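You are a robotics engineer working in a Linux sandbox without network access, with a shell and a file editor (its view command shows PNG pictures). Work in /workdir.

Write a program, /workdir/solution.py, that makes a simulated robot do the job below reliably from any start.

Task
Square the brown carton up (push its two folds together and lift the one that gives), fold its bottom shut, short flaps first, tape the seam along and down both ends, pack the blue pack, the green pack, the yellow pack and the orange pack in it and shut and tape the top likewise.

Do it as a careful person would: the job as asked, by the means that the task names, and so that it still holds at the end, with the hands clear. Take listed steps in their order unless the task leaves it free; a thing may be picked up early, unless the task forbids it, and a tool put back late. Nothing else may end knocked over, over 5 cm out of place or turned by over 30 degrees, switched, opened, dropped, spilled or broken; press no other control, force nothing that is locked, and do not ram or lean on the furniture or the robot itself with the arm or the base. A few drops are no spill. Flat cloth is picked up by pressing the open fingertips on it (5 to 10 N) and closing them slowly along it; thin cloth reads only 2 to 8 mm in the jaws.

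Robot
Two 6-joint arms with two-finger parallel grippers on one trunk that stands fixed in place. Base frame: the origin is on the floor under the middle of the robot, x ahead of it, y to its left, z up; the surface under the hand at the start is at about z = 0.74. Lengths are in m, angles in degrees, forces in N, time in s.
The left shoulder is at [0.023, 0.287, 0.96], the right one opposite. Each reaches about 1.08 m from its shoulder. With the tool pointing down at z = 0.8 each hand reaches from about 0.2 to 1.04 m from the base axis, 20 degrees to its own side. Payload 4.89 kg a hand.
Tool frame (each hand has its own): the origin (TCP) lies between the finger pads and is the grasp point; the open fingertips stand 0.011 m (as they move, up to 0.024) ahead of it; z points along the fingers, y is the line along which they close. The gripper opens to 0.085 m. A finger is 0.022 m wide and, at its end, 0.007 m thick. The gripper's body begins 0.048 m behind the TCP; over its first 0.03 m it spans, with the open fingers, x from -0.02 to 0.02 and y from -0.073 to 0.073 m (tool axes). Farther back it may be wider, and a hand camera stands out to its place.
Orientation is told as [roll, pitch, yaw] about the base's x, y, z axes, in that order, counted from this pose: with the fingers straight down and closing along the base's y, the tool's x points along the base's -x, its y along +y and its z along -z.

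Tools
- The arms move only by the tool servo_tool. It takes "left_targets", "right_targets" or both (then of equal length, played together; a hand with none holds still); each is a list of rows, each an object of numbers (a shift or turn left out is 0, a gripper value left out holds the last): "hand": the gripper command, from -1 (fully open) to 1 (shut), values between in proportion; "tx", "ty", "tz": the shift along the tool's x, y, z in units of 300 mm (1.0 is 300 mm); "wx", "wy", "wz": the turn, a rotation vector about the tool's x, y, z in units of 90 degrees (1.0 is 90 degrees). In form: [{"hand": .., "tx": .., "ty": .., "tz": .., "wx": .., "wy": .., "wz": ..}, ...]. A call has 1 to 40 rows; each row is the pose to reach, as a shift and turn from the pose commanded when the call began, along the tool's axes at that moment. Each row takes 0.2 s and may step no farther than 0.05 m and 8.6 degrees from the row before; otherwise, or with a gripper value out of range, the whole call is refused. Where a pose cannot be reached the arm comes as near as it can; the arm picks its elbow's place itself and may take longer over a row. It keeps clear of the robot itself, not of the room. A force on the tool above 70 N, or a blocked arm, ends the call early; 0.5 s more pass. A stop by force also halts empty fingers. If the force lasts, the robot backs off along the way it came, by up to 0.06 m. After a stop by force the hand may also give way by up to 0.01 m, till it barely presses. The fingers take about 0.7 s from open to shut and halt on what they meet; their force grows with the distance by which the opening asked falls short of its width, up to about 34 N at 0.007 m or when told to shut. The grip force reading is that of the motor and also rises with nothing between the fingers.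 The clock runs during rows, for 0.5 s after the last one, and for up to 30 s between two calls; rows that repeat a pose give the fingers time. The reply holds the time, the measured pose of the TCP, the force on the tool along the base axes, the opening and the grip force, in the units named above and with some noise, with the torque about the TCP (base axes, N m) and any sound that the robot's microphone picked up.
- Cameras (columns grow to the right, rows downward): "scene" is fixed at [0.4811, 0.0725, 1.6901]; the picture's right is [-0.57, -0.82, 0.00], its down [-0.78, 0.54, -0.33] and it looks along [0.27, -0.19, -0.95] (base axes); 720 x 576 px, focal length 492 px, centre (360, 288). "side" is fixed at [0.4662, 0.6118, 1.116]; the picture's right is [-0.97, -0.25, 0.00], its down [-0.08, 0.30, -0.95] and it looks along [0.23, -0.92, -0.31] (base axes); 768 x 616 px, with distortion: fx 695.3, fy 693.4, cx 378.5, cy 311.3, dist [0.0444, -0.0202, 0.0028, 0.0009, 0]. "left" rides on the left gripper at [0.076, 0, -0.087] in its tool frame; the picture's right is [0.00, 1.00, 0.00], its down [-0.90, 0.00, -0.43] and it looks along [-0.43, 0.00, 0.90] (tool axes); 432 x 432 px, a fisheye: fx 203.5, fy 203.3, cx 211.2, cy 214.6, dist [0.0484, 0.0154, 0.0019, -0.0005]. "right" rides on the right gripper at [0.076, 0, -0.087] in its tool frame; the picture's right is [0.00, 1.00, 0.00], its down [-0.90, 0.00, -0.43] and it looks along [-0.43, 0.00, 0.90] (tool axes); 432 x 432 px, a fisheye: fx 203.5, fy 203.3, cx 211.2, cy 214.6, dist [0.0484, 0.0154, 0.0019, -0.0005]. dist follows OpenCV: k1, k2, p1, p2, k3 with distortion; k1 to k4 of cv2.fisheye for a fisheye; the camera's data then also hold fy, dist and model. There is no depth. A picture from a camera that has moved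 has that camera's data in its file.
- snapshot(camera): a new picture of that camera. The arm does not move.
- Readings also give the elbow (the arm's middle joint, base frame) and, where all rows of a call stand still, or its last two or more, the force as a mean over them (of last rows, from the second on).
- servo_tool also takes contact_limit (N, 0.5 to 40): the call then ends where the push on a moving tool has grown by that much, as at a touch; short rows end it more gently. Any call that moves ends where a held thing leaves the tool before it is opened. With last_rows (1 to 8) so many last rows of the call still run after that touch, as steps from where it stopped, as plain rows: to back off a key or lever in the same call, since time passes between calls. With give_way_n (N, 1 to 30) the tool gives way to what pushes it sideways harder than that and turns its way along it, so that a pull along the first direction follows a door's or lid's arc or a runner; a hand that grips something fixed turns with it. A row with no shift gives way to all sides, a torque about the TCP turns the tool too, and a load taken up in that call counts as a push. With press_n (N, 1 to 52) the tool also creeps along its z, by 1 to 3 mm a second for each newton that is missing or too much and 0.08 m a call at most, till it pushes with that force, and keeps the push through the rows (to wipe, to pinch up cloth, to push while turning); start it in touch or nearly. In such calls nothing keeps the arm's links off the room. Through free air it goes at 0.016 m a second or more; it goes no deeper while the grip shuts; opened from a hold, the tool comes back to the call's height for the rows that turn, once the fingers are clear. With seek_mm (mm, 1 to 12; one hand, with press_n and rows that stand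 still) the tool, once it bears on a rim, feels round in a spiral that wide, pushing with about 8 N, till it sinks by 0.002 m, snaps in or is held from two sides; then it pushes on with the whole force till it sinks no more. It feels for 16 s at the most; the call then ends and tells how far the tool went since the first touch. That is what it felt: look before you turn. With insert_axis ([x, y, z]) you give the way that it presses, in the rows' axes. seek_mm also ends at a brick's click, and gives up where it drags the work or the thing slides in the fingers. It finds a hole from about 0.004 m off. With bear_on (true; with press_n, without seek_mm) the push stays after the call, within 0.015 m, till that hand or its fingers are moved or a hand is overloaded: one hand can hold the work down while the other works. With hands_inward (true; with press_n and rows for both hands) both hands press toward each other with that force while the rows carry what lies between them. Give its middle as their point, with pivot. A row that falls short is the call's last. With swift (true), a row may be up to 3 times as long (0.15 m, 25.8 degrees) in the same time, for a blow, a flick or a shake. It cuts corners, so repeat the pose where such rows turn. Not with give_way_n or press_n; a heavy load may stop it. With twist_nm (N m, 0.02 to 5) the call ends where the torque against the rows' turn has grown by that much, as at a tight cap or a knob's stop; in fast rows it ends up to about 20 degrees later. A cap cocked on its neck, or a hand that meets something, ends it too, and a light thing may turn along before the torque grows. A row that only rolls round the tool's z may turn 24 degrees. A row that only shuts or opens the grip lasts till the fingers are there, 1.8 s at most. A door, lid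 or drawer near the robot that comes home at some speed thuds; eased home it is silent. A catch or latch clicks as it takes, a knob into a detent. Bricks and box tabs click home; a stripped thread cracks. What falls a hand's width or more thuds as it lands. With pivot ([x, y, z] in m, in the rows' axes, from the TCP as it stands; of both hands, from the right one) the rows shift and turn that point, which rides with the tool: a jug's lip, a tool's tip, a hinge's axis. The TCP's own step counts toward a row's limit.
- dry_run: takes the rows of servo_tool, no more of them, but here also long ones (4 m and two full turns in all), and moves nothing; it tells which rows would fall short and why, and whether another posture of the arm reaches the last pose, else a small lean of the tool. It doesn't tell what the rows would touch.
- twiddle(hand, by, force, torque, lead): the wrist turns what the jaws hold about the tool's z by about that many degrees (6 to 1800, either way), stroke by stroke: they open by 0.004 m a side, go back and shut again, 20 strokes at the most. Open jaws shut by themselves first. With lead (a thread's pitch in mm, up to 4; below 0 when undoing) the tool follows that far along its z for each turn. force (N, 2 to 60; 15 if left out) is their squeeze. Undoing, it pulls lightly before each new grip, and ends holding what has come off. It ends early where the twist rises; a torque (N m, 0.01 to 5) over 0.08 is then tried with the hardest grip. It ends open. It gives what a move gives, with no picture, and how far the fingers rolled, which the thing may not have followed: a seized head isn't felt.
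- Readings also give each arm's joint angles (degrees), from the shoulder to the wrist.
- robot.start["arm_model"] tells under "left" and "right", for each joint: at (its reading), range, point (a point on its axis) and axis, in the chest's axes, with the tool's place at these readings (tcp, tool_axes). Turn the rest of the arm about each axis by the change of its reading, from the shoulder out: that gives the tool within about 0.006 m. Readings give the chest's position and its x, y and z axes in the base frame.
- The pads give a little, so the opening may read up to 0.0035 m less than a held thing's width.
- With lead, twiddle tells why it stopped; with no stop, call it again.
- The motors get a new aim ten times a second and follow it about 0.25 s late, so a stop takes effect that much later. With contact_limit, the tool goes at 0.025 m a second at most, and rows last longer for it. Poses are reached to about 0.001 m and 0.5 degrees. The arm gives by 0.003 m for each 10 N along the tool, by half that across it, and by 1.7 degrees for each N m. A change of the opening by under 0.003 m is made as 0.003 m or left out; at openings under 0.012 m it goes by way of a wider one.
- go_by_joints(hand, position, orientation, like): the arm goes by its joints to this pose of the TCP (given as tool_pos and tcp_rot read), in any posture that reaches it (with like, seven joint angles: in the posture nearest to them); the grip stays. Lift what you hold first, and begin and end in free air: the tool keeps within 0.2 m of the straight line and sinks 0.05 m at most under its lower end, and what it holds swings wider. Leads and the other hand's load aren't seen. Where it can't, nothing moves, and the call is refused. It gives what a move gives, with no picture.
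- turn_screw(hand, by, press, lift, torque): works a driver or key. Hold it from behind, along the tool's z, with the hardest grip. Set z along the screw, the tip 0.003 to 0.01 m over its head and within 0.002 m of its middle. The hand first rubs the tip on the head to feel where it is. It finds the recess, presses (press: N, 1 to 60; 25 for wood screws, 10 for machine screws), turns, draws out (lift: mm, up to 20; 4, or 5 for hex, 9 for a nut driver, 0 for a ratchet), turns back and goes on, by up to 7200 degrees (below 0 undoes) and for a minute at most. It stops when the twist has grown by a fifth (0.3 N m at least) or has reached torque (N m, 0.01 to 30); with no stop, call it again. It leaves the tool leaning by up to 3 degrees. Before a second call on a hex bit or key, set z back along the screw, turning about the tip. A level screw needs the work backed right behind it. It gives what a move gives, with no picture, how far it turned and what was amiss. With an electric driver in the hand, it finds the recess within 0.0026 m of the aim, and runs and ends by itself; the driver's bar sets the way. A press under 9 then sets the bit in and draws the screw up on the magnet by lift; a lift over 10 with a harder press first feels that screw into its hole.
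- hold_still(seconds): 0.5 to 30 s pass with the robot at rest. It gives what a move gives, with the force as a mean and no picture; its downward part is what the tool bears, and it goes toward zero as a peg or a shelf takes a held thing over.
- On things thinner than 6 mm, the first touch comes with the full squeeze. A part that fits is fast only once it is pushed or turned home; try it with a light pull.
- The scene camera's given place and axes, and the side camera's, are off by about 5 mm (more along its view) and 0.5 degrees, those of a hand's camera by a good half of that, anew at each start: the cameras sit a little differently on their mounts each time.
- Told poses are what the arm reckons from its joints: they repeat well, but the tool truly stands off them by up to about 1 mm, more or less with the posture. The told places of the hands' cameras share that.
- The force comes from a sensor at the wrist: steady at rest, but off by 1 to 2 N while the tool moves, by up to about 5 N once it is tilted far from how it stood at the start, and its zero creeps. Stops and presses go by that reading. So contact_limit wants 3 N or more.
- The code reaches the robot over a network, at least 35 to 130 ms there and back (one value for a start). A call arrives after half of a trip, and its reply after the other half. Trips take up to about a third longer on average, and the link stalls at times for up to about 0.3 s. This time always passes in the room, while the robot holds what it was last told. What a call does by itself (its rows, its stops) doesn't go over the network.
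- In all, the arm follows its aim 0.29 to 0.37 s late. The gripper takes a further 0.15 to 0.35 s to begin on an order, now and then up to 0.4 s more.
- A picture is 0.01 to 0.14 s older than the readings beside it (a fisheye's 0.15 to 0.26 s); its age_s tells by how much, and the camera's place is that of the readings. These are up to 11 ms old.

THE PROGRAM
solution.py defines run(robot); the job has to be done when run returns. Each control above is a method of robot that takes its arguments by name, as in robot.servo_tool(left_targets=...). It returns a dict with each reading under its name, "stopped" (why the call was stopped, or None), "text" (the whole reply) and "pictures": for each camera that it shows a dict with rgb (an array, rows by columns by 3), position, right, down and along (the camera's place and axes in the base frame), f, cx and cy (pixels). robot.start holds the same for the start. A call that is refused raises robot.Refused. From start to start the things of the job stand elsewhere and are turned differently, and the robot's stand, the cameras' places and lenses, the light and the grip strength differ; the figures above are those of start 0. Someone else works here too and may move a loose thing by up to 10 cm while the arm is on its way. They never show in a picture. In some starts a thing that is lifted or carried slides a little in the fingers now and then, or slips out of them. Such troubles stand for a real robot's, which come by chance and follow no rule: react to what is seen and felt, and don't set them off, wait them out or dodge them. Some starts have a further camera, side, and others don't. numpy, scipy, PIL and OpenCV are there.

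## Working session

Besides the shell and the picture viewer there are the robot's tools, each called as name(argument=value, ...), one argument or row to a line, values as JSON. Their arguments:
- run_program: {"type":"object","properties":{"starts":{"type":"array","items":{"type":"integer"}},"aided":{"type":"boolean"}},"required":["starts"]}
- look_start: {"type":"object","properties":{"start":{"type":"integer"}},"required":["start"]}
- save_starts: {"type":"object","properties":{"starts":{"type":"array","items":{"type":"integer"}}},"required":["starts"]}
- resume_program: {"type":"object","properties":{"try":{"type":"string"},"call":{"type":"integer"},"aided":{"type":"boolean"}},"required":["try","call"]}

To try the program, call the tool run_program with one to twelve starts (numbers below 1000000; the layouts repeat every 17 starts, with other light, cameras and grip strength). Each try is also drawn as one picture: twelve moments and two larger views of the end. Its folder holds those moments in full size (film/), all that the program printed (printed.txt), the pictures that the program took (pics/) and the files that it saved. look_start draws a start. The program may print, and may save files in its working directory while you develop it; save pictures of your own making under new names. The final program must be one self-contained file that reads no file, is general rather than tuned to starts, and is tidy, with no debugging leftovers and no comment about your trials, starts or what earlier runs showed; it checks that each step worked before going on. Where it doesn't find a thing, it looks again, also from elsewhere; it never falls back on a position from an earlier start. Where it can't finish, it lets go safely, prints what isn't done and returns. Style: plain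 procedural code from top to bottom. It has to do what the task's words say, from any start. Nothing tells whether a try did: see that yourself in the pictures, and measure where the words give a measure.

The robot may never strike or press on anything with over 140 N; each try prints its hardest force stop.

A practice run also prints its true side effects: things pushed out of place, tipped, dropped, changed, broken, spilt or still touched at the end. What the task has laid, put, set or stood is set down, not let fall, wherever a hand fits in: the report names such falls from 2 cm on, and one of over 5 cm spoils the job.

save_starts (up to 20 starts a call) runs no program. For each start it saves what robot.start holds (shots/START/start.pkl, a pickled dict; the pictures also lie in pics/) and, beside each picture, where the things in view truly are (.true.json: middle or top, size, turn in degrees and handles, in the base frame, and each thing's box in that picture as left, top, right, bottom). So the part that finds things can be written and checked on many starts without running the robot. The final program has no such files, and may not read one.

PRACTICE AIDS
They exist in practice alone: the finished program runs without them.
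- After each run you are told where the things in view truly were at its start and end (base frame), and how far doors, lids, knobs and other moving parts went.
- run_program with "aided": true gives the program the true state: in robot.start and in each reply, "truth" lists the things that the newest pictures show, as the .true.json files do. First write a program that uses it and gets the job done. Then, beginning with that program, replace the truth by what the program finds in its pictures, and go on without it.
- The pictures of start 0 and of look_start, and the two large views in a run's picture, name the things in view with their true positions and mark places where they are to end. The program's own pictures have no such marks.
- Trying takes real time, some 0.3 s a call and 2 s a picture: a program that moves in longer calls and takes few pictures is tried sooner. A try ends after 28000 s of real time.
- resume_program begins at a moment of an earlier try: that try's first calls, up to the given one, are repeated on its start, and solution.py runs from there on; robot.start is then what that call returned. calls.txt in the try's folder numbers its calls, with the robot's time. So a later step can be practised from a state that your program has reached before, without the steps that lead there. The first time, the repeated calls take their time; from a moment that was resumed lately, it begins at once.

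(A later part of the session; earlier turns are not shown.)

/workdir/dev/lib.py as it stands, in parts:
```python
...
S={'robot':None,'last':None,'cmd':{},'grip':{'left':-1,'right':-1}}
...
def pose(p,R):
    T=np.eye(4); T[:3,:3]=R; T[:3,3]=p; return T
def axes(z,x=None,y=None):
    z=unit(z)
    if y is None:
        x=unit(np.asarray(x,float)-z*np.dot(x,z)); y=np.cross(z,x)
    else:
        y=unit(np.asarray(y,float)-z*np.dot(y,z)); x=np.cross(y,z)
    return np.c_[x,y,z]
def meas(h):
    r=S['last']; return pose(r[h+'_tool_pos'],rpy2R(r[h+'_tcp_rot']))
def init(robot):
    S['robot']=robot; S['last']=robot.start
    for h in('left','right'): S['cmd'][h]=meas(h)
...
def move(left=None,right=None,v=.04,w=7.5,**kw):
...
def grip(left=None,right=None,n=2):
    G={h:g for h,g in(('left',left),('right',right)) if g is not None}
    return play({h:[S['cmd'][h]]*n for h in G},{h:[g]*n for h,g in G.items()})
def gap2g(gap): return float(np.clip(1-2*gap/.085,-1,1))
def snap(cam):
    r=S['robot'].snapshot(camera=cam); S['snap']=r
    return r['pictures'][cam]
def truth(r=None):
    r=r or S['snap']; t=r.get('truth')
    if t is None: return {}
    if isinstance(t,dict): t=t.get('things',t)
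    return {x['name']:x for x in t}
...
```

```bash
cd /workdir; ls -R runs/002_start0 | head -60; cat runs/002_start0/calls.txt | cut -c1-150; head -c 1500 runs/002_start0/printed.txt; cat > dev/show.py <<'E'
import cv2, numpy as np, sys, glob
# usage: show.py out scale cols files...   (file[:x0,y0,x1,y1])
out,sc,cols=sys.argv[1],float(sys.argv[2]),int(sys.argv[3])
L=[]
for f in sys.argv[4:]:
    f,*c=f.split(':')
    for g in sorted(glob.glob(f)):
        im=cv2.imread(g)
        if c:
            x0,y0,x1,y1=map(int,c[0].split(',')); im=im[y0:y1,x0:x1]
        im=cv2.resize(im,None,fx=sc,fy=sc,interpolation=cv2.INTER_CUBIC if sc>1 else cv2.INTER_AREA)
        cv2.putText(im,g.split('/')[-1][:-4],(4,16),0,.55,(0,255,0),2); L.append(im)
H=max(i.shape[0] for i in L); W=max(i.shape[1] for i in L)
L=[cv2.copyMakeBorder(i,0,H-i.shape[0],0,W-i.shape[1],0) for i in L]
while len(L)%cols: L.append(np.zeros_like(L[0]))
cv2.imwrite(out,np.vstack([np.hstack(L[i:i+cols]) for i in range(0,len(L),cols)]))
E
python3 dev/show.py dev/v.png 1.8 2 'runs/002_start0/pics/*right.png'
```

```text
runs/002_start0:
calls.txt
film
film.png
pics
printed.txt
solution.py

runs/002_start0/film:
00_0s.png
01_0s.png
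02_6s.png
03_6s.png
04_6s.png
05_6s.png
06_8s.png
07_8s.png
08_8s.png
09_8s.png
10_12s.png
11_12s.png

runs/002_start0/pics:
000_left.json
000_left.png
000_right.json
000_right.png
000_scene.json
000_scene.png
000_side.json
000_side.png
002_right.json
002_right.png
004_right.json
004_right.png
007_right.json
007_right.png
009_right.json
009_right.png
010_side.json
010_side.png
011_scene.json
011_scene.png
1 2.8 s servo_tool
2 2.9 s snapshot
3 4.4 s servo_tool
4 4.5 s snapshot
5 5.9 s servo_tool
6 6.0 s snapshot
7 7.4 s servo_tool
8 7.5 s snapshot
9 7.7 s snapshot
10 7.8 s snapshot
11 9.8 s servo_tool
12 9.9 s dry_run
13 10.9 s servo_tool
14 11.0 s dry_run
15 11.9 s servo_tool
16 12.1 s dry_run
<class 'list'> [{'name': 'brown carton', 'centre': [0.782, -0.224, 0.742], 'size': [0.21, 0.096, 0.004], 'yaw': -101.0, 'tilt': 0, 'foot_top_z': [0.74, 0.743]}, {'name': 'blue pack', 'centre': [0.623, 0.027, 0.757], 'size': [0.072, 0.056, 0.034], 'yaw': -38.0, 'tilt': 0, 'foot_top_z': [0.74, 0.774]}, {'name': 'bro
time: 2.8
left_tool_pos: [0.5947, 0.1315, 1.0643]
left_tcp_rot: [0.0, 0.0, 0.1]
left_wrist_force: [0.5, 0.1, -0.5]
left_moment: [-0.01, 0.08, 0.01]
left_finger_gap: 0.0851
left_gripper_force: 0.0
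left_joint angles: [15.6, 14.4, 0.0, 85.2, 99.6, 90.0, 15.7]
left_elbow: [0.1599, 0.3849, 1.3721]
right_tool_pos: [0.7679, -0.5741, 0.9798]
right_tcp_rot: [0.2, 0.0, -0.1]
right_wrist_force: [0.2, -0.1, -0.3]
right_moment: [0.02, 0.02, 0.02]
right_finger_gap: 0.0851
right_gripper_force: 0.0
right_joint angles: [-23.0, 33.1, 0.0, 70.8, 103.8, 89.8, -22.9]
right_elbow: [0.2761, -0.504, 1.3159]
right joints allow a turn about the tool's z of: [190.0, -150.0]
chest position: [0.0001, -0.0001, 0.9599]
chest axes: [[1.0, 0.0, -0.0001], [0.0, 1.0, 0.0], [0.0001, 0.0, 1.0]] [] ['stopped', 'text', 'time', 'left_tool_pos', 'left_tcp_rot', 'left_wrist_force', 'left_moment', 'left_finger_gap', 'left_gripper_force', 'left_joint angles', 'left_elbow', 'right_tool_pos', 'right_tcp_rot', 'right_wrist_force', 'right_moment', 'right_finger_gap', 'right_gripper_force', 'right_joint angles', 'right_elbow', "right joints allow a turn about the tool's z of", 'chest position', 'chest axes', 'trut
```

View /workdir/dev/v.png

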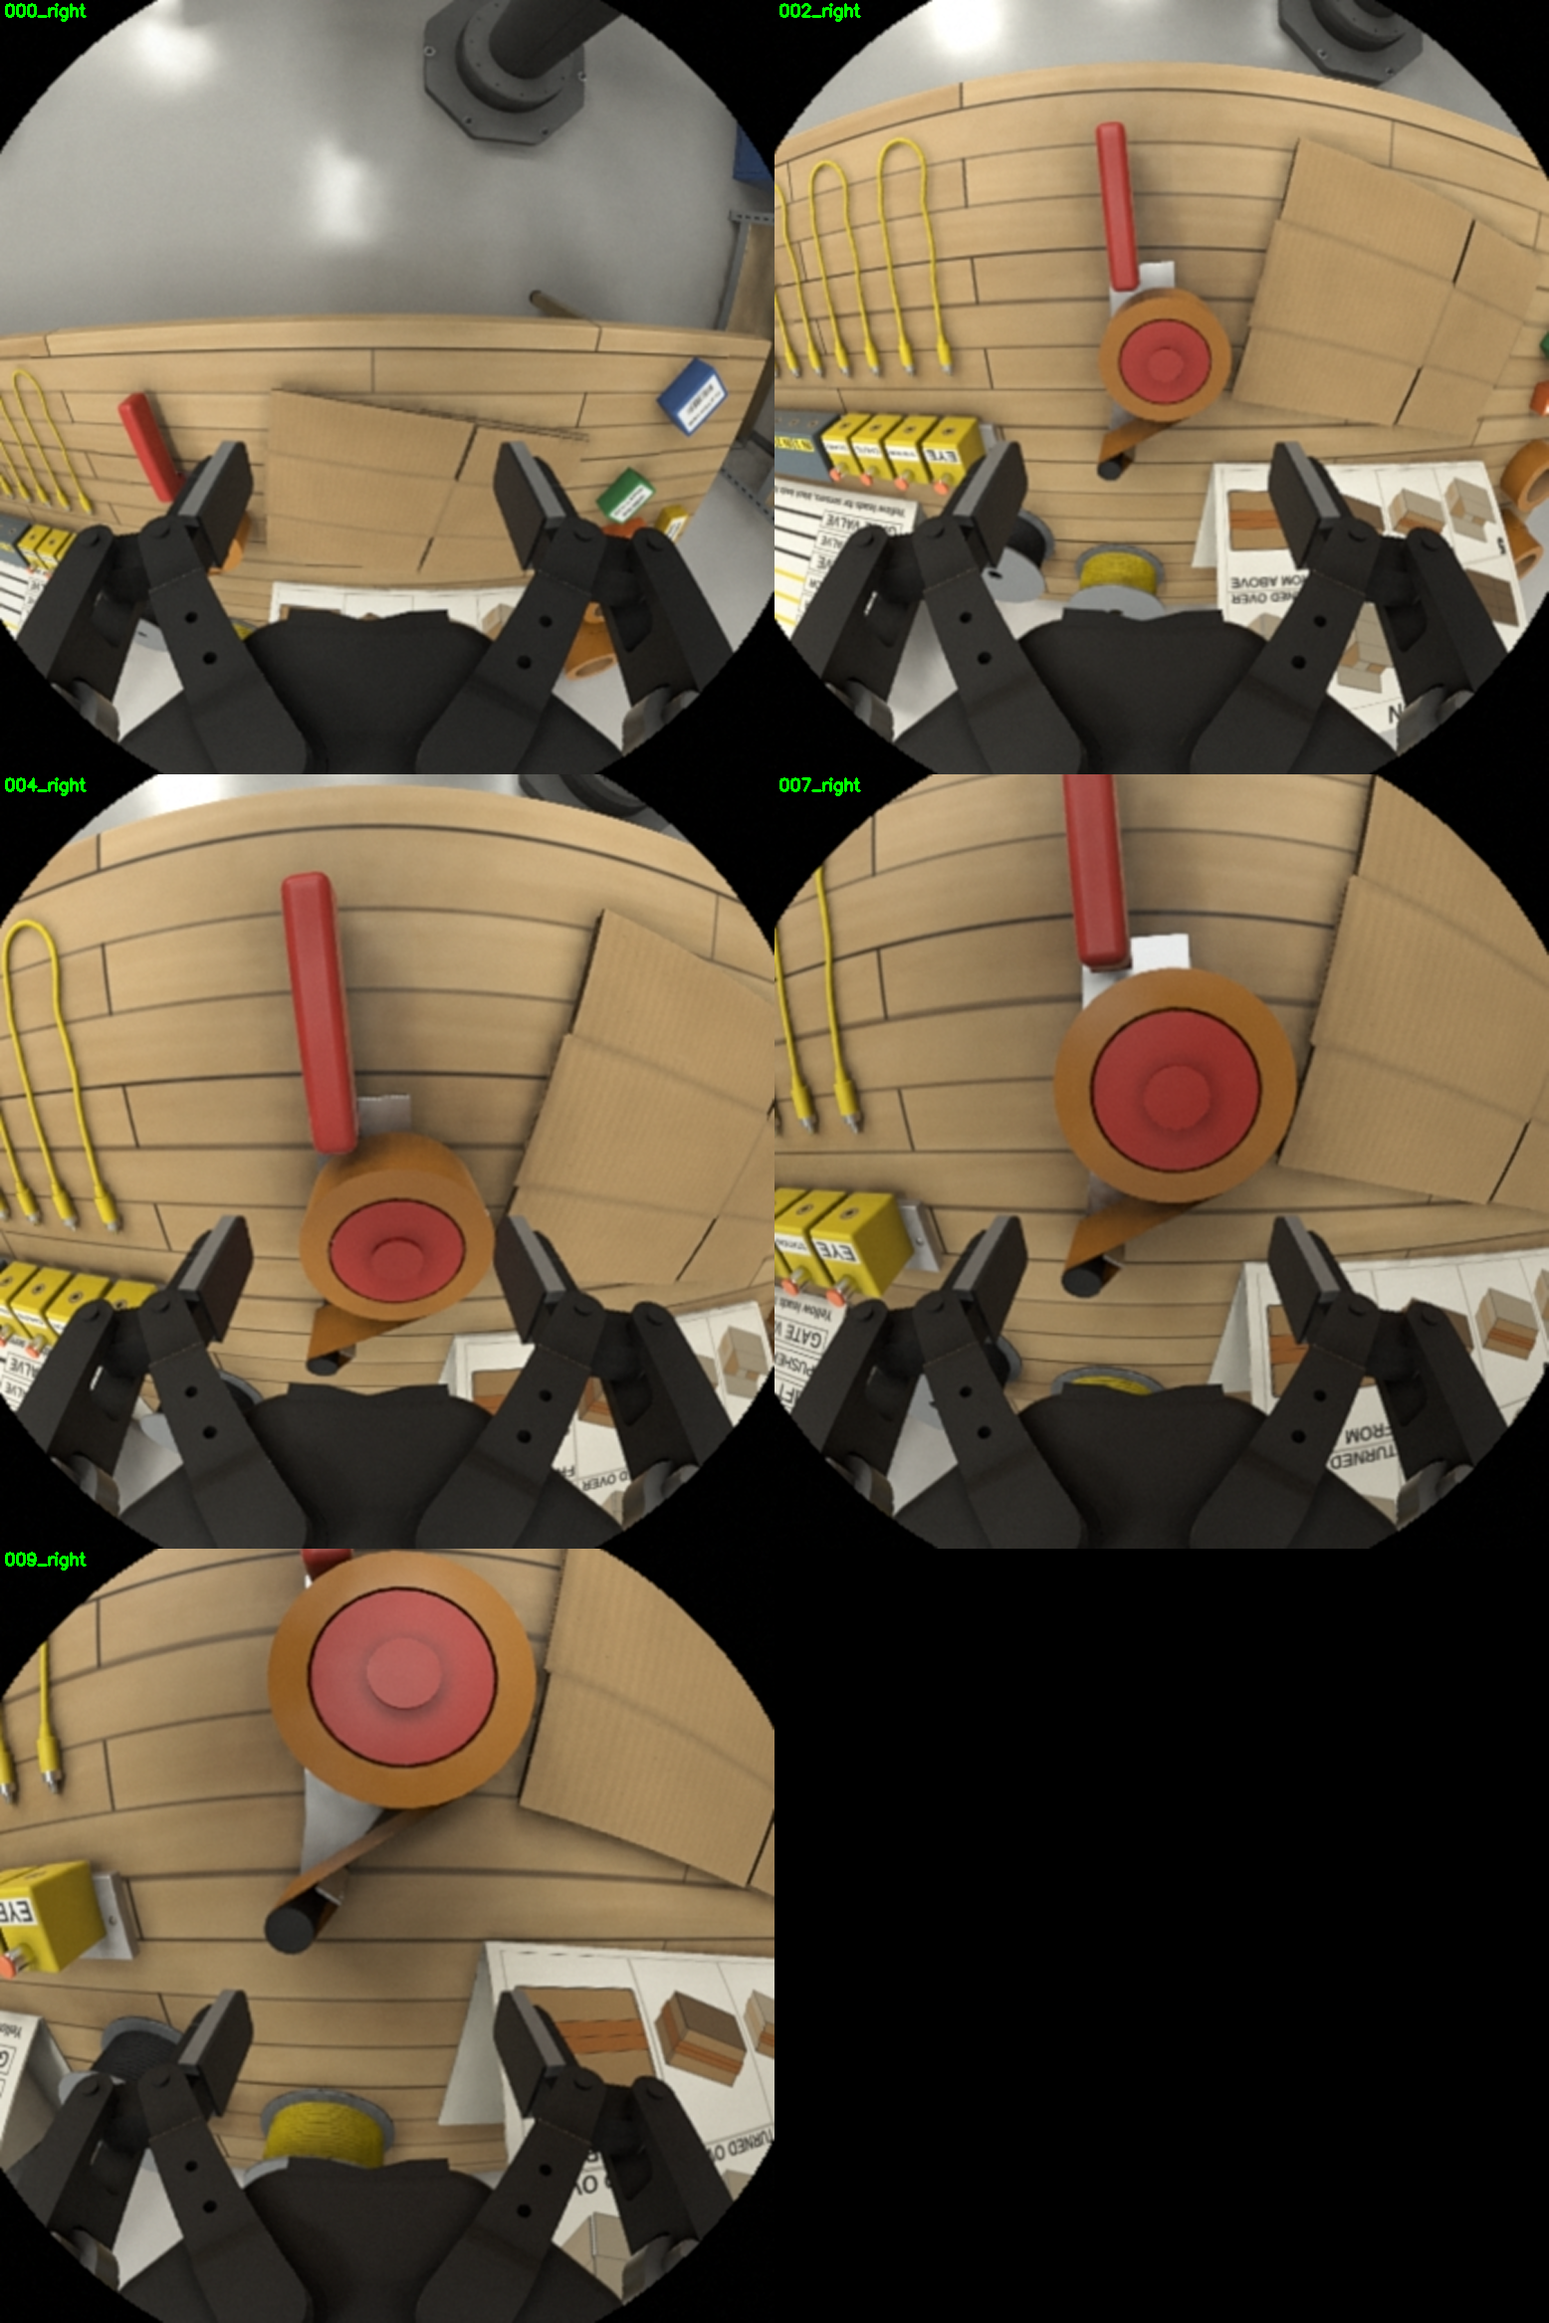

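```bash
cd /workdir; cat > dev/cam.py <<'E'
def project(c,P):
    P=np.asarray(P,float); d=P-np.asarray(c['position'])
    x,y,z=d@np.asarray(c['right']),d@np.asarray(c['down']),d@np.asarray(c['along'])
    k=c.get('dist'); fy=c.get('fy',c['f'])
    if c.get('model')=='fisheye':
        r=np.hypot(x,y)+1e-12; t=np.arctan2(r,z)
        s=t*(1+k[0]*t**2+k[1]*t**4+k[2]*t**6+k[3]*t**8)/r; u,v=x*s,y*s
    else:
        z=np.maximum(z,1e-3); u,v=x/z,y/z
        if k is not None:
            r2=np.minimum(u*u+v*v,1.2); s=1+k[0]*r2+k[1]*r2**2+k[4]*r2**3
            u,v=u*s+2*k[2]*u*v+k[3]*(r2+2*u*u),v*s+k[2]*(r2+2*v*v)+2*k[3]*u*v
    return np.stack([c['cx']+c['f']*u,c['cy']+fy*v],-1)
def ray(c,uv):
    uv=np.asarray(uv,float); K=np.array([[c['f'],0,c['cx']],[0,c.get('fy',c['f']),c['cy']],[0,0,1]])
    q=uv.reshape(-1,1,2)
    if c.get('model')=='fisheye': n=cv2.fisheye.undistortPoints(q,K,np.array(c['dist'],float))
    else: n=cv2.undistortPoints(q,K,np.array(c.get('dist',np.zeros(5)),float))
    n=n.reshape(uv.shape)
    d=n[...,:1]*np.asarray(c['right'])+n[...,1:]*np.asarray(c['down'])+np.asarray(c['along'])
    return d/np.linalg.norm(d,axis=-1,keepdims=True)
def on_z(c,uv,z):
    d=ray(c,uv); p=np.asarray(c['position']); return p+d*((z-p[2])/d[...,2:])
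def rectify(c,o,eu,ev,nu,nv,img=None):
    """picture of the plane o+i*eu+j*ev"""
    j,i=np.mgrid[0:nv,0:nu]; P=np.asarray(o)+i[...,None]*np.asarray(eu)+j[...,None]*np.asarray(ev)
    m=project(c,P).astype(np.float32)
    return cv2.remap(c['rgb'] if img is None else img,m[...,0],m[...,1],cv2.INTER_CUBIC)
def load(f):
    c=json.load(open(f[:-4]+'.json')); c['rgb']=cv2.imread(f)[...,::-1].copy(); return c
E
cat dev/lib.py dev/cam.py > dev/L.py
cat > dev/t.py <<'E'
from L import *
a=np.radians(5); ex=np.array([np.cos(a),np.sin(a),0]); ey=np.array([-np.sin(a),np.cos(a),0])
out=[]
for f,z in (('009',.798),('009',.742),('007',.742),('004',.785)):
    c=load(f'../runs/002_start0/pics/{f}_right.png')
    o=np.array([.768,-.574,z])-.17*ex+.08*ey; s=.00025
    im=rectify(c,o,ex*s,-ey*s,1360,640)
    for k in range(-16,17,2):
        u=int((k/100+.17)/s); cv2.line(im,(u,0),(u,10),(0,0,255),1); cv2.putText(im,str(k),(u-8,24),0,.45,(0,0,255),1)
    for k in range(-6,7,2):
        v=int((.08-k/100)/s); cv2.line(im,(1345,v),(1360,v),(0,0,255),1); cv2.putText(im,str(k),(1320,v+4),0,.45,(0,0,255),1)
    out.append(im[:,680:] if f!='004' else im[:,:680])
cv2.imwrite('v.png',np.vstack([np.hstack([out[3],out[0]]),np.hstack([out[2],out[1]])])[...,::-1])
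E
cd dev; python3 t.py
```

```text
(no output)
```

View /workdir/dev/v.png

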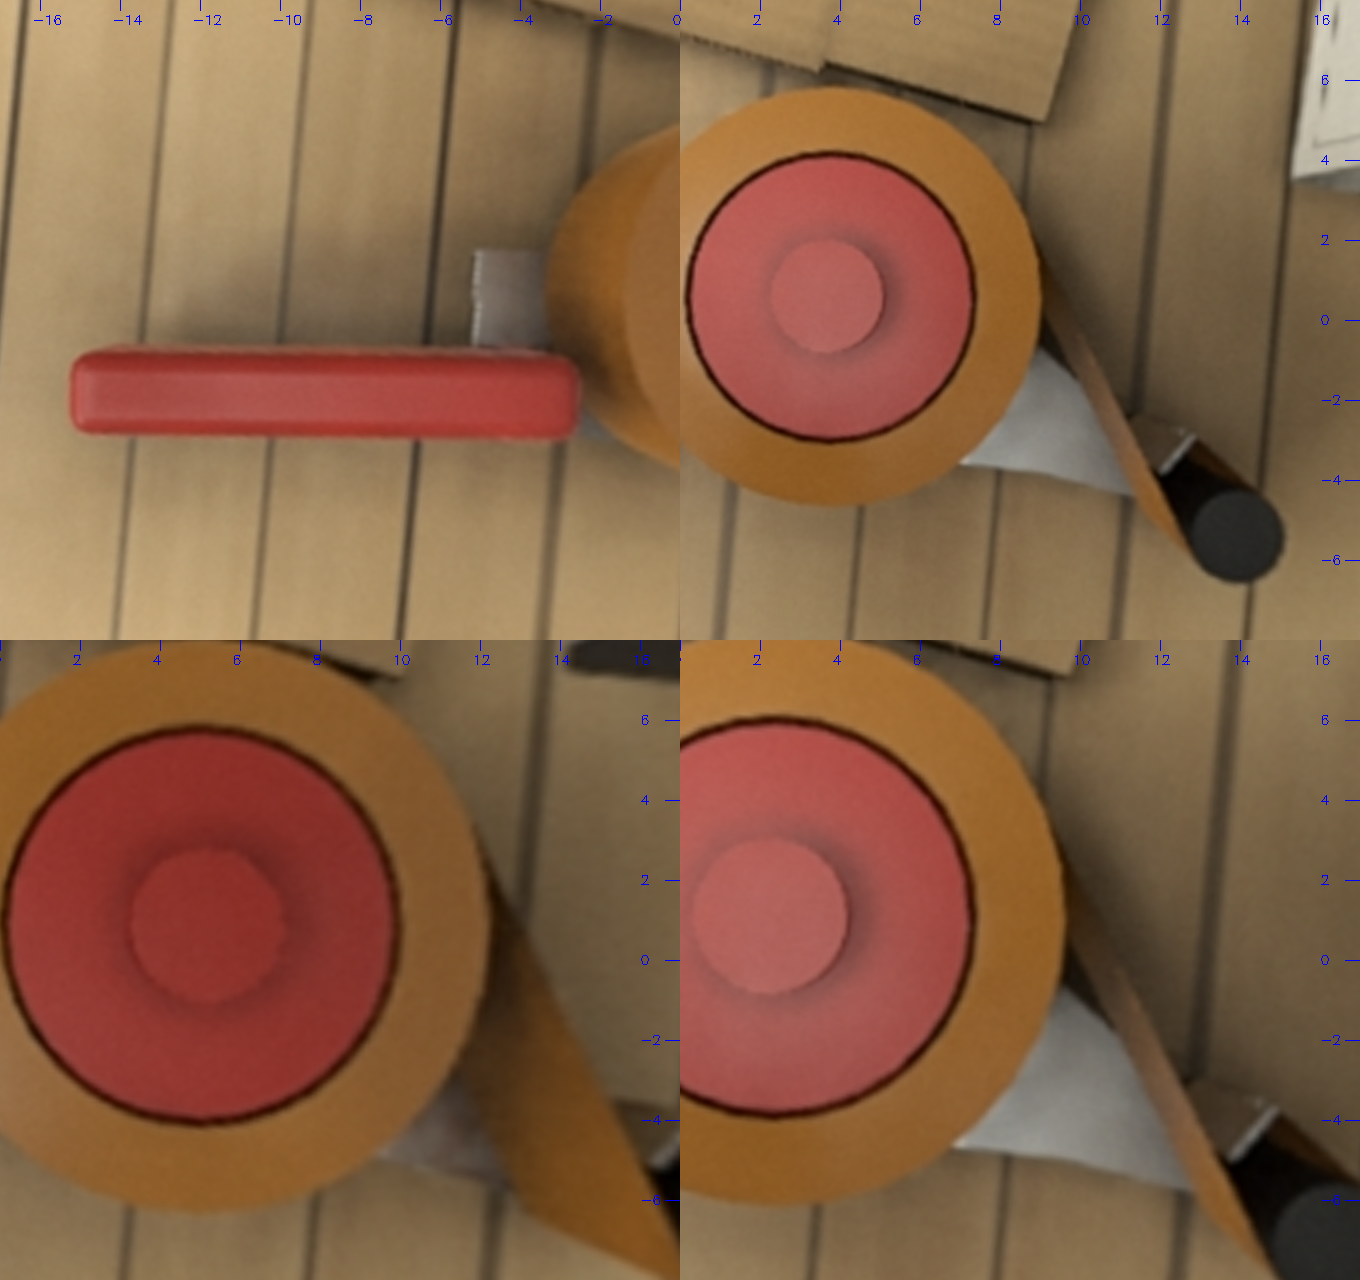

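```bash
cd /workdir; cat >> dev/lib.py <<'E'
ZT=.74
UP=np.array([0,0,1.])
def tiplen(gap): return .024-.055+np.sqrt(.055**2-(gap/2-.007)**2)
def at(p,R,local):
    """tool pose with the tool-frame point local at p"""
    return pose(np.asarray(p)-R@np.asarray(local,float),R)
def shift(T,d):
    T=T.copy(); T[:3,3]+=d; return T
def flaps(tag='',cams=('scene',)):
    T={}
    for c in cams: snap(c); T.update(truth())
    print('  <%s>'%tag,{n.replace('brown carton ','').replace(' flap','').replace('bottom','B').replace('top','T'):t['now'] for n,t in T.items() if 'now' in t}, [(t['centre'],t['yaw'],t['tilt']) for n,t in T.items() if n=='brown carton'])
    return T
def brief(tag,*hs):
    r=S['last']
    print('[%s] t=%.1f %s'%(tag,r['time'],r['stopped'] or ''),*['%s p=%s F=%s M=%s gap=%.4f'%(h[0],r[h+'_tool_pos'],r[h+'_wrist_force'],r[h+'_moment'],r[h+'_finger_gap']) for h in hs or('left','right')])
E
cat > dev/e2.py <<'E'
def run(robot):
    init(robot)
    T=truth(robot.start); c=T['brown carton']; o=np.array([*c['centre'][:2],ZT]); a=np.radians(c['yaw'])
    u=np.array([np.cos(a),np.sin(a),0]); v=np.cross(UP,u)
    gap=.05; tl=tiplen(gap)
    grip(left=gap2g(gap),right=gap2g(gap))
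    t=np.radians(25)
    RL=axes(u*np.sin(t)-UP*np.cos(t),x=-u); RR=axes(-UP,x=u)
    Lp=lambda uu,z: at(o+u*uu+UP*(z+.022*np.sin(t)),RL,[-.011,0,tl])
    RL=axes(u*np.sin(t)-UP*np.cos(t),x=-u)
    t=np.radians(10); RL=axes(u*np.sin(t)-UP*np.cos(t),x=-u)
    Rp=lambda uu,z: at(o+u*uu+UP*z,RR,[-.011,0,tl])
    move(left=Lp(-.115,.12),right=Rp(.262,.12))
    move(left=Lp(-.115,.01),right=Rp(.262,.01)); brief('near')
    move(left=Lp(-.115,-.01),contact_limit=4,v=.003); brief('touch','left'); print(Lp(-.115,0)[:3,3])
    move(left=Lp(-.115,.001))
    move(right=Rp(.262,-.01),contact_limit=4,v=.003); brief('touch','right'); print(Rp(.262,0)[:3,3])
    move(right=Rp(.262,.001))
    move(left=Lp(-.106,.001),v=.003)
    move(right=Rp(.245,.001),contact_limit=4,v=.002); brief('push')
    print('u',(meas('right')@[-.011,0,tl,1])[:3]@u-o@u)
    flaps('pushed',('side',))
    for deg in (5,10,20,30,45,60,75,90):
        b=np.radians(deg)
        move(right=Rp(.105+.15*np.cos(b)-.003,.15*np.sin(b)-.002),v=.006); brief(deg)
        flaps(deg,('side',))
    for deg in (75,60,45,30):
        b=np.radians(deg)
        move(right=Rp(.105+.15*np.cos(b),.15*np.sin(b)-.002),v=.01); brief(deg)
        flaps(deg,('side',))
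E
cat > dev/b.sh <<'E'
#!/bin/bash
cd /workdir/dev; cat lib.py cam.py > L.py; cat L.py "$@" > ../solution.py; python3 -m py_compile ../solution.py
E
chmod +x dev/b.sh; dev/b.sh e2.py
```

```text
(no output)
```

run_program(
  starts=[3],
  aided=true,
)

```text
start 3: the program ran to its end; ended at 40 s after 34 calls; force stops 0; side effects: pk carton left is still touched; picture: runs/003_start3/film.png
truly, at the start (base frame, m): brown carton middle [0.714, -0.076, 0.742], turned -88.0 degrees; blue pack middle [0.682, 0.174, 0.757], turned -83.0 degrees; brown carton inside top [0.672, -0.077, 0.818], turned -88.0 degrees; green pack middle [0.806, 0.1, 0.755], turned 136.0 degrees; yellow pack middle [0.885, 0.236, 0.753], turned -180.0 degrees; orange pack middle [0.774, 0.201, 0.754], turned 86.0 degrees; brown carton back bottom flap middle [0.633, -0.229, 0.751], turned to 0.0 degrees (shut 90.0, open 0.0); brown carton right bottom flap middle [0.638, -0.259, 0.744], turned to -0.0 degrees (shut 90.0, open 0.0); brown carton back wall middle [0.72, -0.226, 0.751], turned to 178.0 degrees (shut 90.0, open 0.0); brown carton right wall middle [0.721, -0.256, 0.744], turned to 2.0 degrees (shut 90.0, open 0.0); brown carton front bottom flap middle [0.628, -0.079, 0.742], turned to 0.0 degrees (shut 90.0, open 0.0); brown carton left bottom flap middle [0.631, -0.049, 0.748], turned to 0.0 degrees (shut 90.0, open 0.0); brown carton back top flap middle [0.806, -0.222, 0.751], turned to 0.0 degrees (shut 90.0, open 0.0); brown carton right top flap middle [0.803, -0.253, 0.744], turned to -0.0 degrees (shut 90.0, open 0.0); brown carton left wall middle [0.713, -0.046, 0.748], turned to 2.0 degrees (shut 90.0, open 0.0); brown carton front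 top flap middle [0.801, -0.073, 0.742], turned to 0.0 degrees (shut 90.0, open 0.0)
truly, at the end (base frame, m): brown carton middle [0.715, -0.072, 0.742], turned -88.0 degrees; blue pack middle [0.682, 0.174, 0.757], turned -83.0 degrees; brown carton inside top [0.673, -0.074, 0.819], turned -88.0 degrees; green pack middle [0.806, 0.1, 0.755], turned 136.0 degrees; yellow pack middle [0.885, 0.236, 0.753], turned -180.0 degrees; orange pack middle [0.774, 0.201, 0.754], turned 86.0 degrees; brown carton left wall middle [0.713, -0.032, 0.782], turned to 28.9 degrees (shut 90.0, open 0.0); brown carton right wall middle [0.72, -0.244, 0.778], turned to 28.9 degrees (shut 90.0, open 0.0); brown carton left bottom flap middle [0.631, -0.035, 0.782], turned to 0.0 degrees (shut 90.0, open 0.0); brown carton left top flap middle [0.796, -0.029, 0.782], turned to 0.0 degrees (shut 90.0, open 0.0); brown carton back wall middle [0.719, -0.204, 0.818], turned to 151.1 degrees (shut 90.0, open 0.0); brown carton right bottom flap middle [0.638, -0.246, 0.778], turned to -0.0 degrees (shut 90.0, open 0.0); brown carton right top flap middle [0.803, -0.241, 0.778], turned to -0.0 degrees (shut 90.0, open 0.0); brown carton back bottom flap middle [0.633, -0.206, 0.818], turned to 0.0 degrees (shut 90.0, open 0.0); brown carton back top flap middle [0.805, -0.201, 0.818], turned to 0.0 degrees (shut 90.0, open 0.0); brown carton front bottom flap middle [0.629, -0.075, 0.742], turned to 0.2 degrees (shut 90.0, open 0.0)
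truly, parts that move: brown carton back bottom flap turns from 90 (shut) to 0 (open) degrees: 0 at the start, 0 to 0 on the way, 0 at the end; brown carton right bottom flap turns from 90 (shut) to 0 (open) degrees: -0 at the start, -0 to -0 on the way, -0 at the end; brown carton back wall turns from 90 (shut) to 0 (open) degrees: 178 at the start, 74.2 to 178 on the way, 151.1 at the end; brown carton right wall turns from 90 (shut) to 0 (open) degrees: 2 at the start, 2 to 105.8 on the way, 28.9 at the end; brown carton front bottom flap turns from 90 (shut) to 0 (open) degrees: 0 at the start, 0 to 0.2 on the way, 0.2 at the end; brown carton left bottom flap turns from 90 (shut) to 0 (open) degrees: 0 at the start, 0 to 0 on the way, 0 at the end; brown carton back top flap turns from 90 (shut) to 0 (open) degrees: 0 at the start, 0 to 0 on the way, 0 at the end; brown carton right top flap turns from 90 (shut) to 0 (open) degrees: -0 at the start, -0 to -0 on the way, -0 at the end
1.0] M=[0.16, 0.02, 0.03] gap=0.0504 r p=[0.7197, -0.2284, 0.9083] F=[0.7, -4.2, 8.0] M=[0.0, 0.16, 0.02] gap=0.0507
  <75> {'left wall': 74.8, 'right wall': 74.8, 'left B': 0.0, 'left T': 0.0, 'back wall': 105.2, 'right B': -0.0, 'right T': -0.0, 'back B': 0.0, 'back T': 0.0, 'front B': 0.0} [([0.715, -0.073, 0.742], -88.0, 0)]
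[90] t=31.2  l p=[0.7099, 0.0511, 0.7628] F=[-1.2, 18.6, -1.3] M=[-2.11, -0.11, -0.03] gap=0.0504 r p=[0.7189, -0.1945, 0.9101] F=[1.3, -17.3, 5.2] M=[-0.21, 0.11, -0.12] gap=0.0507
  <90> {'left wall': 105.8, 'right wall': 105.8, 'left B': 0.0, 'left T': 0.0, 'back wall': 74.2, 'right B': -0.0, 'right T': -0.0, 'back B': 0.0, 'back T': 0.0, 'front B': 0.0} [([0.717, -0.116, 0.745], -88.0, 2)]
[75] t=33.8  l p=[0.709, 0.0459, 0.7638] F=[-0.3, 0.3, 0.1] M=[0.0, -0.02, 0.01] gap=0.0504 r p=[0.7195, -0.2303, 0.9134] F=[-1.6, -1.0, 20.0] M=[0.16, 0.24, 0.06] gap=0.0513
  <75> {'left wall': 90.7, 'right wall': 90.7, 'left B': 0.0, 'left T': 0.0, 'back wall': 89.3, 'right B': -0.0, 'right T': -0.0, 'back B': 0.0, 'back T': 0.0, 'front B': 0.1} [([0.716, -0.116, 0.742], -88.0, 0)]
[60] t=36.1  l p=[0.7086, 0.046, 0.7641] F=[-0.3, 0.3, -0.2] M=[-0.02, -0.01, 0.01] gap=0.0504 r p=[0.7217, -0.2699, 0.9077] F=[-3.4, -10.8, 38.6] M=[0.17, 0.55, 0.1] gap=0.0528
  <60> {'left wall': 75.2, 'right wall': 75.2, 'back wall': 104.8, 'left B': 0.0, 'left T': 0.0, 'right B': -0.0, 'right T': -0.0, 'back B': 0.0, 'back T': 0.0, 'front B': 0.1} [([0.716, -0.116, 0.742], -88.0, 0)]
  STOP stopped in row 4 (right hand): the held thing left the tool; the commanded pose is now the measured one
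[45] t=38.2 stopped in row 4 (right hand): the held thing left the tool; the commanded pose is now the measured one l p=[0.7095, 0.0476, 0.7628] F=[-0.3, 1.0, -0.1] M=[0.05, -0.02, 0.04] gap=0.0504 r p=[0.7221, -0.2991, 0.8658] F=[1.0, -1.5, 1.4] M=[-0.03, 0.13, 0.0] gap=0.0483
  <45> {'left wall': 43.9, 'right wall': 43.9, 'left B': 0.0, 'left T': 0.0, 'back wall': 136.1, 'right B': -0.0, 'right T': -0.0, 'back B': 0.0, 'back T': 0.0, 'front B': 0.2} [([0.715, -0.073, 0.742], -88.0, 0)]
[30] t=39.8  l p=[0.7095, 0.0475, 0.7629] F=[-0.3, 0.2, 0.1] M=[0.05, -0.01, 0.04] gap=0.0504 r p=[0.7227, -0.321, 0.834] F=[0.0, 0.2, -0.1] M=[-0.07, 0.01, 0.01] gap=0.0483
  <30> {'left wall': 28.9, 'right wall': 28.9, 'left B': 0.0, 'left T': 0.0, 'back wall': 151.1, 'right B': -0.0, 'right T': -0.0, 'back B': 0.0, 'back T': 0.0, 'front B': 0.2} [([0.715, -0.072, 0.742], -88.0, 0)]
```

```bash
cd /workdir; cut -c1-200 runs/003_start3/printed.txt | head -24; python3 dev/show.py dev/v.png .6 4 'runs/003_start3/pics/0[1-9]*side.png'
```

```text
[near] t=6.5  l p=[0.7096, 0.0528, 0.7726] F=[-0.2, -0.1, 0.8] M=[0.06, -0.02, 0.02] gap=0.0504 r p=[0.724, -0.3489, 0.7715] F=[0.5, 0.7, -0.5] M=[-0.12, 0.07, 0.01] gap=0.0504
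  STOP stopped in row 6 (left hand): the force on the tool changed by as much as was asked; the commanded pose now lies on the row's line, as far along as the tool got
[touch] t=8.3 stopped in row 6 (left hand): the force on the tool changed by as much as was asked; the commanded pose now lies on the row's line, as far along as the tool got l p=[0.7097, 0.0529, 0.76
[0.7095 0.0534 0.7626]
  STOP stopped in row 6 (right hand): the force on the tool changed by as much as was asked; the commanded pose now lies on the row's line, as far along as the tool got
[touch] t=11.1 stopped in row 6 (right hand): the force on the tool changed by as much as was asked; the commanded pose now lies on the row's line, as far along as the tool got r p=[0.7238, -0.3489, 0
[ 0.7235 -0.3488  0.761 ]
  STOP stopped in row 8 (right hand): the force on the tool changed by as much as was asked; the commanded pose now lies on the row's line, as far along as the tool got
[push] t=15.7 stopped in row 8 (right hand): the force on the tool changed by as much as was asked; the commanded pose now lies on the row's line, as far along as the tool got l p=[0.7096, 0.0459, 0.7
u 0.25191737301291783
  <pushed> {'right wall': 2.0, 'left wall': 2.0, 'back wall': 178.0, 'right B': -0.0, 'right T': -0.0, 'left B': 0.0, 'left T': 0.0, 'back B': 0.0, 'back T': 0.0, 'front B': 0.0} [([0.715, -0.073, 0.7
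[5] t=16.9  l p=[0.7096, 0.0457, 0.7631] F=[-0.2, 0.6, 0.0] M=[-0.01, -0.02, 0.03] gap=0.0504 r p=[0.723, -0.3388, 0.7719] F=[0.2, -0.4, -1.2] M=[0.03, 0.03, 0.01] gap=0.0504
  <5> {'right wall': 2.0, 'left wall': 2.0, 'back wall': 178.0, 'left B': 0.0, 'right B': -0.0, 'right T': -0.0, 'left T': 0.0, 'back B': 0.0, 'back T': 0.0, 'front B': 0.0} [([0.715, -0.073, 0.742], 
[10] t=18.4  l p=[0.7094, 0.0465, 0.7634] F=[-0.1, 2.9, -0.3] M=[0.04, 0.03, 0.04] gap=0.0504 r p=[0.7234, -0.3374, 0.7851] F=[0.4, -1.8, -1.7] M=[-0.18, 0.05, 0.0] gap=0.0504
  <10> {'left wall': 2.0, 'right wall': 2.0, 'back wall': 178.0, 'left B': 0.0, 'right B': -0.0, 'left T': 0.0, 'right T': -0.0, 'back B': 0.0, 'back T': 0.0, 'front B': 0.0} [([0.715, -0.072, 0.745],
[20] t=20.3  l p=[0.7095, 0.0485, 0.7633] F=[-0.7, 8.7, 0.4] M=[0.13, -0.01, 0.0] gap=0.0504 r p=[0.7229, -0.3326, 0.8103] F=[1.0, -8.7, -0.2] M=[-0.29, 0.06, -0.01] gap=0.0504
  <20> {'left wall': 2.0, 'right wall': 2.0, 'back wall': 178.0, 'left B': 0.0, 'left T': 0.0, 'right B': -0.0, 'right T': -0.0, 'front B': 0.0, 'back B': 0.0, 'back T': 0.0} [([0.715, -0.07, 0.753], 
[30] t=22.2  l p=[0.7097, 0.0516, 0.7632] F=[-1.2, 16.2, 1.1] M=[0.3, -0.02, -0.04] gap=0.0504 r p=[0.7232, -0.3247, 0.8355] F=[0.7, -18.7, 1.9] M=[-0.34, -0.02, 0.02] gap=0.0504
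  <30> {'left wall': 2.0, 'right wall': 2.0, 'left B': 0.0, 'back wall': 178.0, 'left T': 0.0, 'right B': -0.0, 'right T': -0.0, 'front B': 0.0, 'front T': 0.0, 'back B': 0.0} [([0.715, -0.066, 0.76],
[45] t=24.4  l p=[0.7096, 0.0494, 0.7628] F=[-0.7, 10.9, -0.2] M=[0.18, 0.02, -0.03] gap=0.0504 r p=[0.7219, -0.2979, 0.8667] F=[0.7, -7.9, 4.1] M=[-0.21, 0.03, 0.0] gap=0.0504
  <45> {'left wall': 41.9, 'right wall': 41.9, 'left B': 0.0, 'left T': 0.0, 'back wall': 138.1, 'right B': -0.0, 'right T': -0.0, 'back B': 0.0, 'back T': 0.0, 'front B': 0.0} [([0.715, -0.071, 0.742
[60] t=26.7  l p=[0.7094, 0.049, 0.7624] F=[-0.4, 9.6, -1.2] M=[0.14, 0.03, 0.0] gap=0.0504 r p=[0.7209, -0.2655, 0.8918] F=[1.0, -6.3, 6.5] M=[-0.1, 0.12, -0.01] gap=0.0507
  <60> {'left wall': 58.6, 'right wall': 58.6, 'left B': 0.0, 'left T': 0.0, 'back wall': 121.4, 'right B': -0.0, 'right T': -0.0, 'back B': 0.0, 'back T': 0.0, 'front B': 0.0} [([0.715, -0.072, 0.742
[75] t=29.0  l p=[0.7093, 0.0485, 0.7626] F=[-0.4, 8.0, -1.0] M=[0.16, 0.02, 0.03] gap=0.0504 r p=[0.7197, -0.2284, 0.9083] F=[0.7, -4.2, 8.0] M=[0.0, 0.16, 0.02] gap=0.0507
```

View /workdir/dev/v.png

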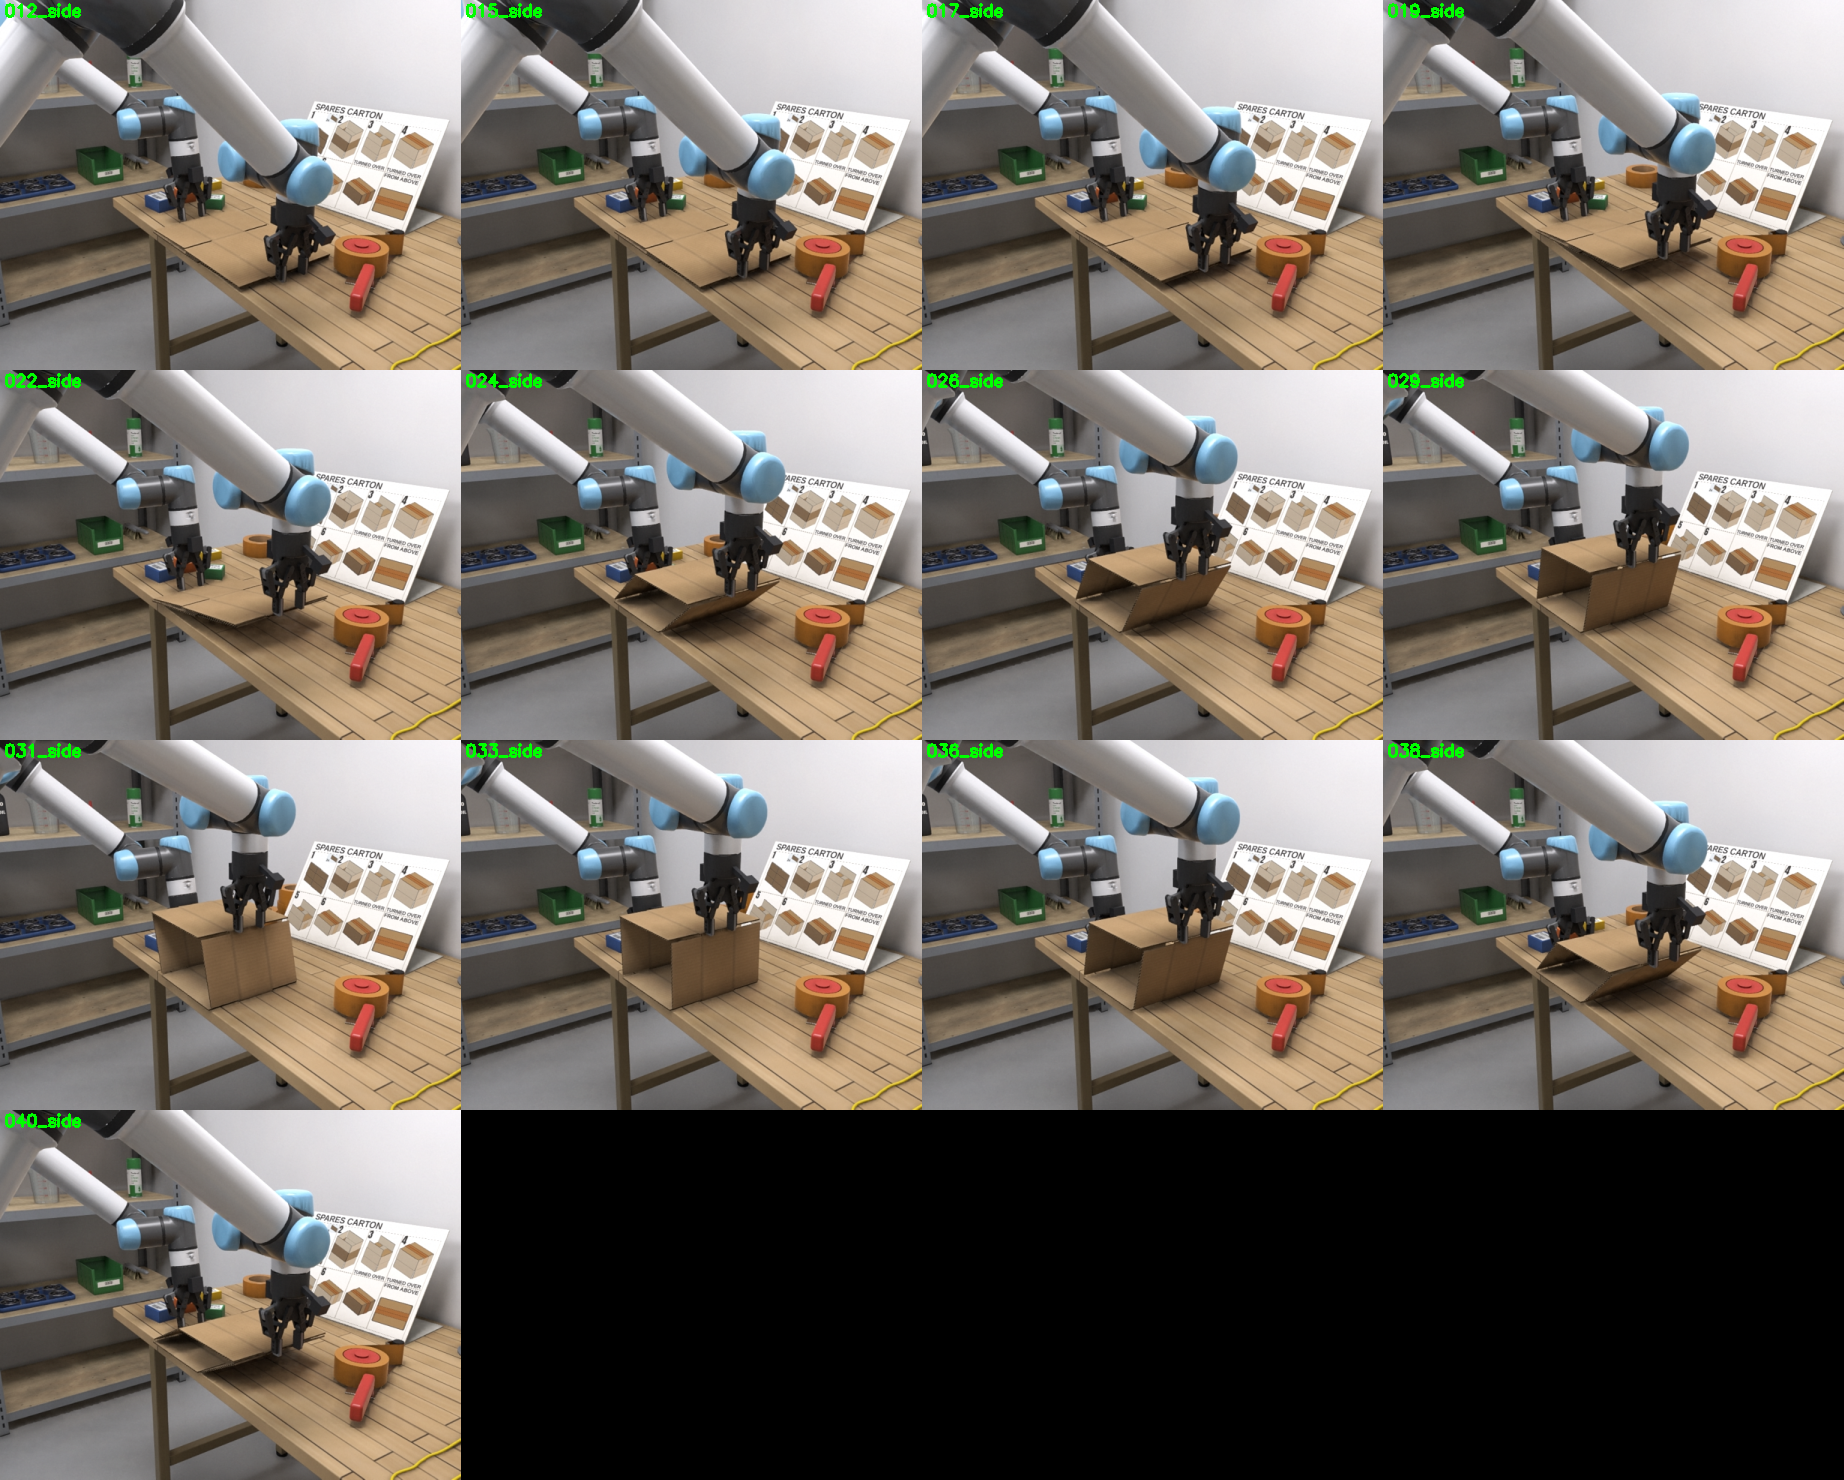

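```bash
cd /workdir; sed -n 18,28p runs/003_start3/calls.txt | tr '\n' ';'; cat > dev/e3.py <<'E'
def run(robot):
    init(robot)
    o=np.array([.715,-.073,ZT]); a=np.radians(-88)
    u=np.array([np.cos(a),np.sin(a),0]); v=np.cross(UP,u)
    gap=.05; tl=tiplen(gap)
    t=np.radians(35); RL=axes(u*np.sin(t)-UP*np.cos(t),x=-u); RR=axes(-UP,x=u)
    Rp=lambda uu,z: at(o+u*uu+UP*z,RR,[-.011,0,tl])
    move(right=shift(meas('right'),u*.03+UP*.02),v=.006); brief('off'); flaps('free',('side',))
    robot.hold_still(seconds=10); flaps('free+10',('side',))
    move(left=shift(meas('left'),-u*.01+UP*.01),v=.006)
    move(left=shift(meas('left'),UP*.25-u*.05))
    T=flaps('free',('side',))
    # flaps: push the right bottom flap inward with the right hand, left hand as a stop
    move(right=Rp(.2,.2))
    print({k:(t.get('pivot'),t.get('centre'),t.get('handles')) for k,t in T.items() if 'carton' in k})
E
dev/b.sh e3.py
```

```text
18 22.2 s snapshot;19 24.4 s servo_tool;20 24.5 s snapshot;21 26.7 s servo_tool;22 26.8 s snapshot;23 29.0 s servo_tool;24 29.1 s snapshot;25 31.2 s servo_tool;26 31.3 s snapshot;27 33.8 s servo_tool;28 33.9 s snapshot;
```

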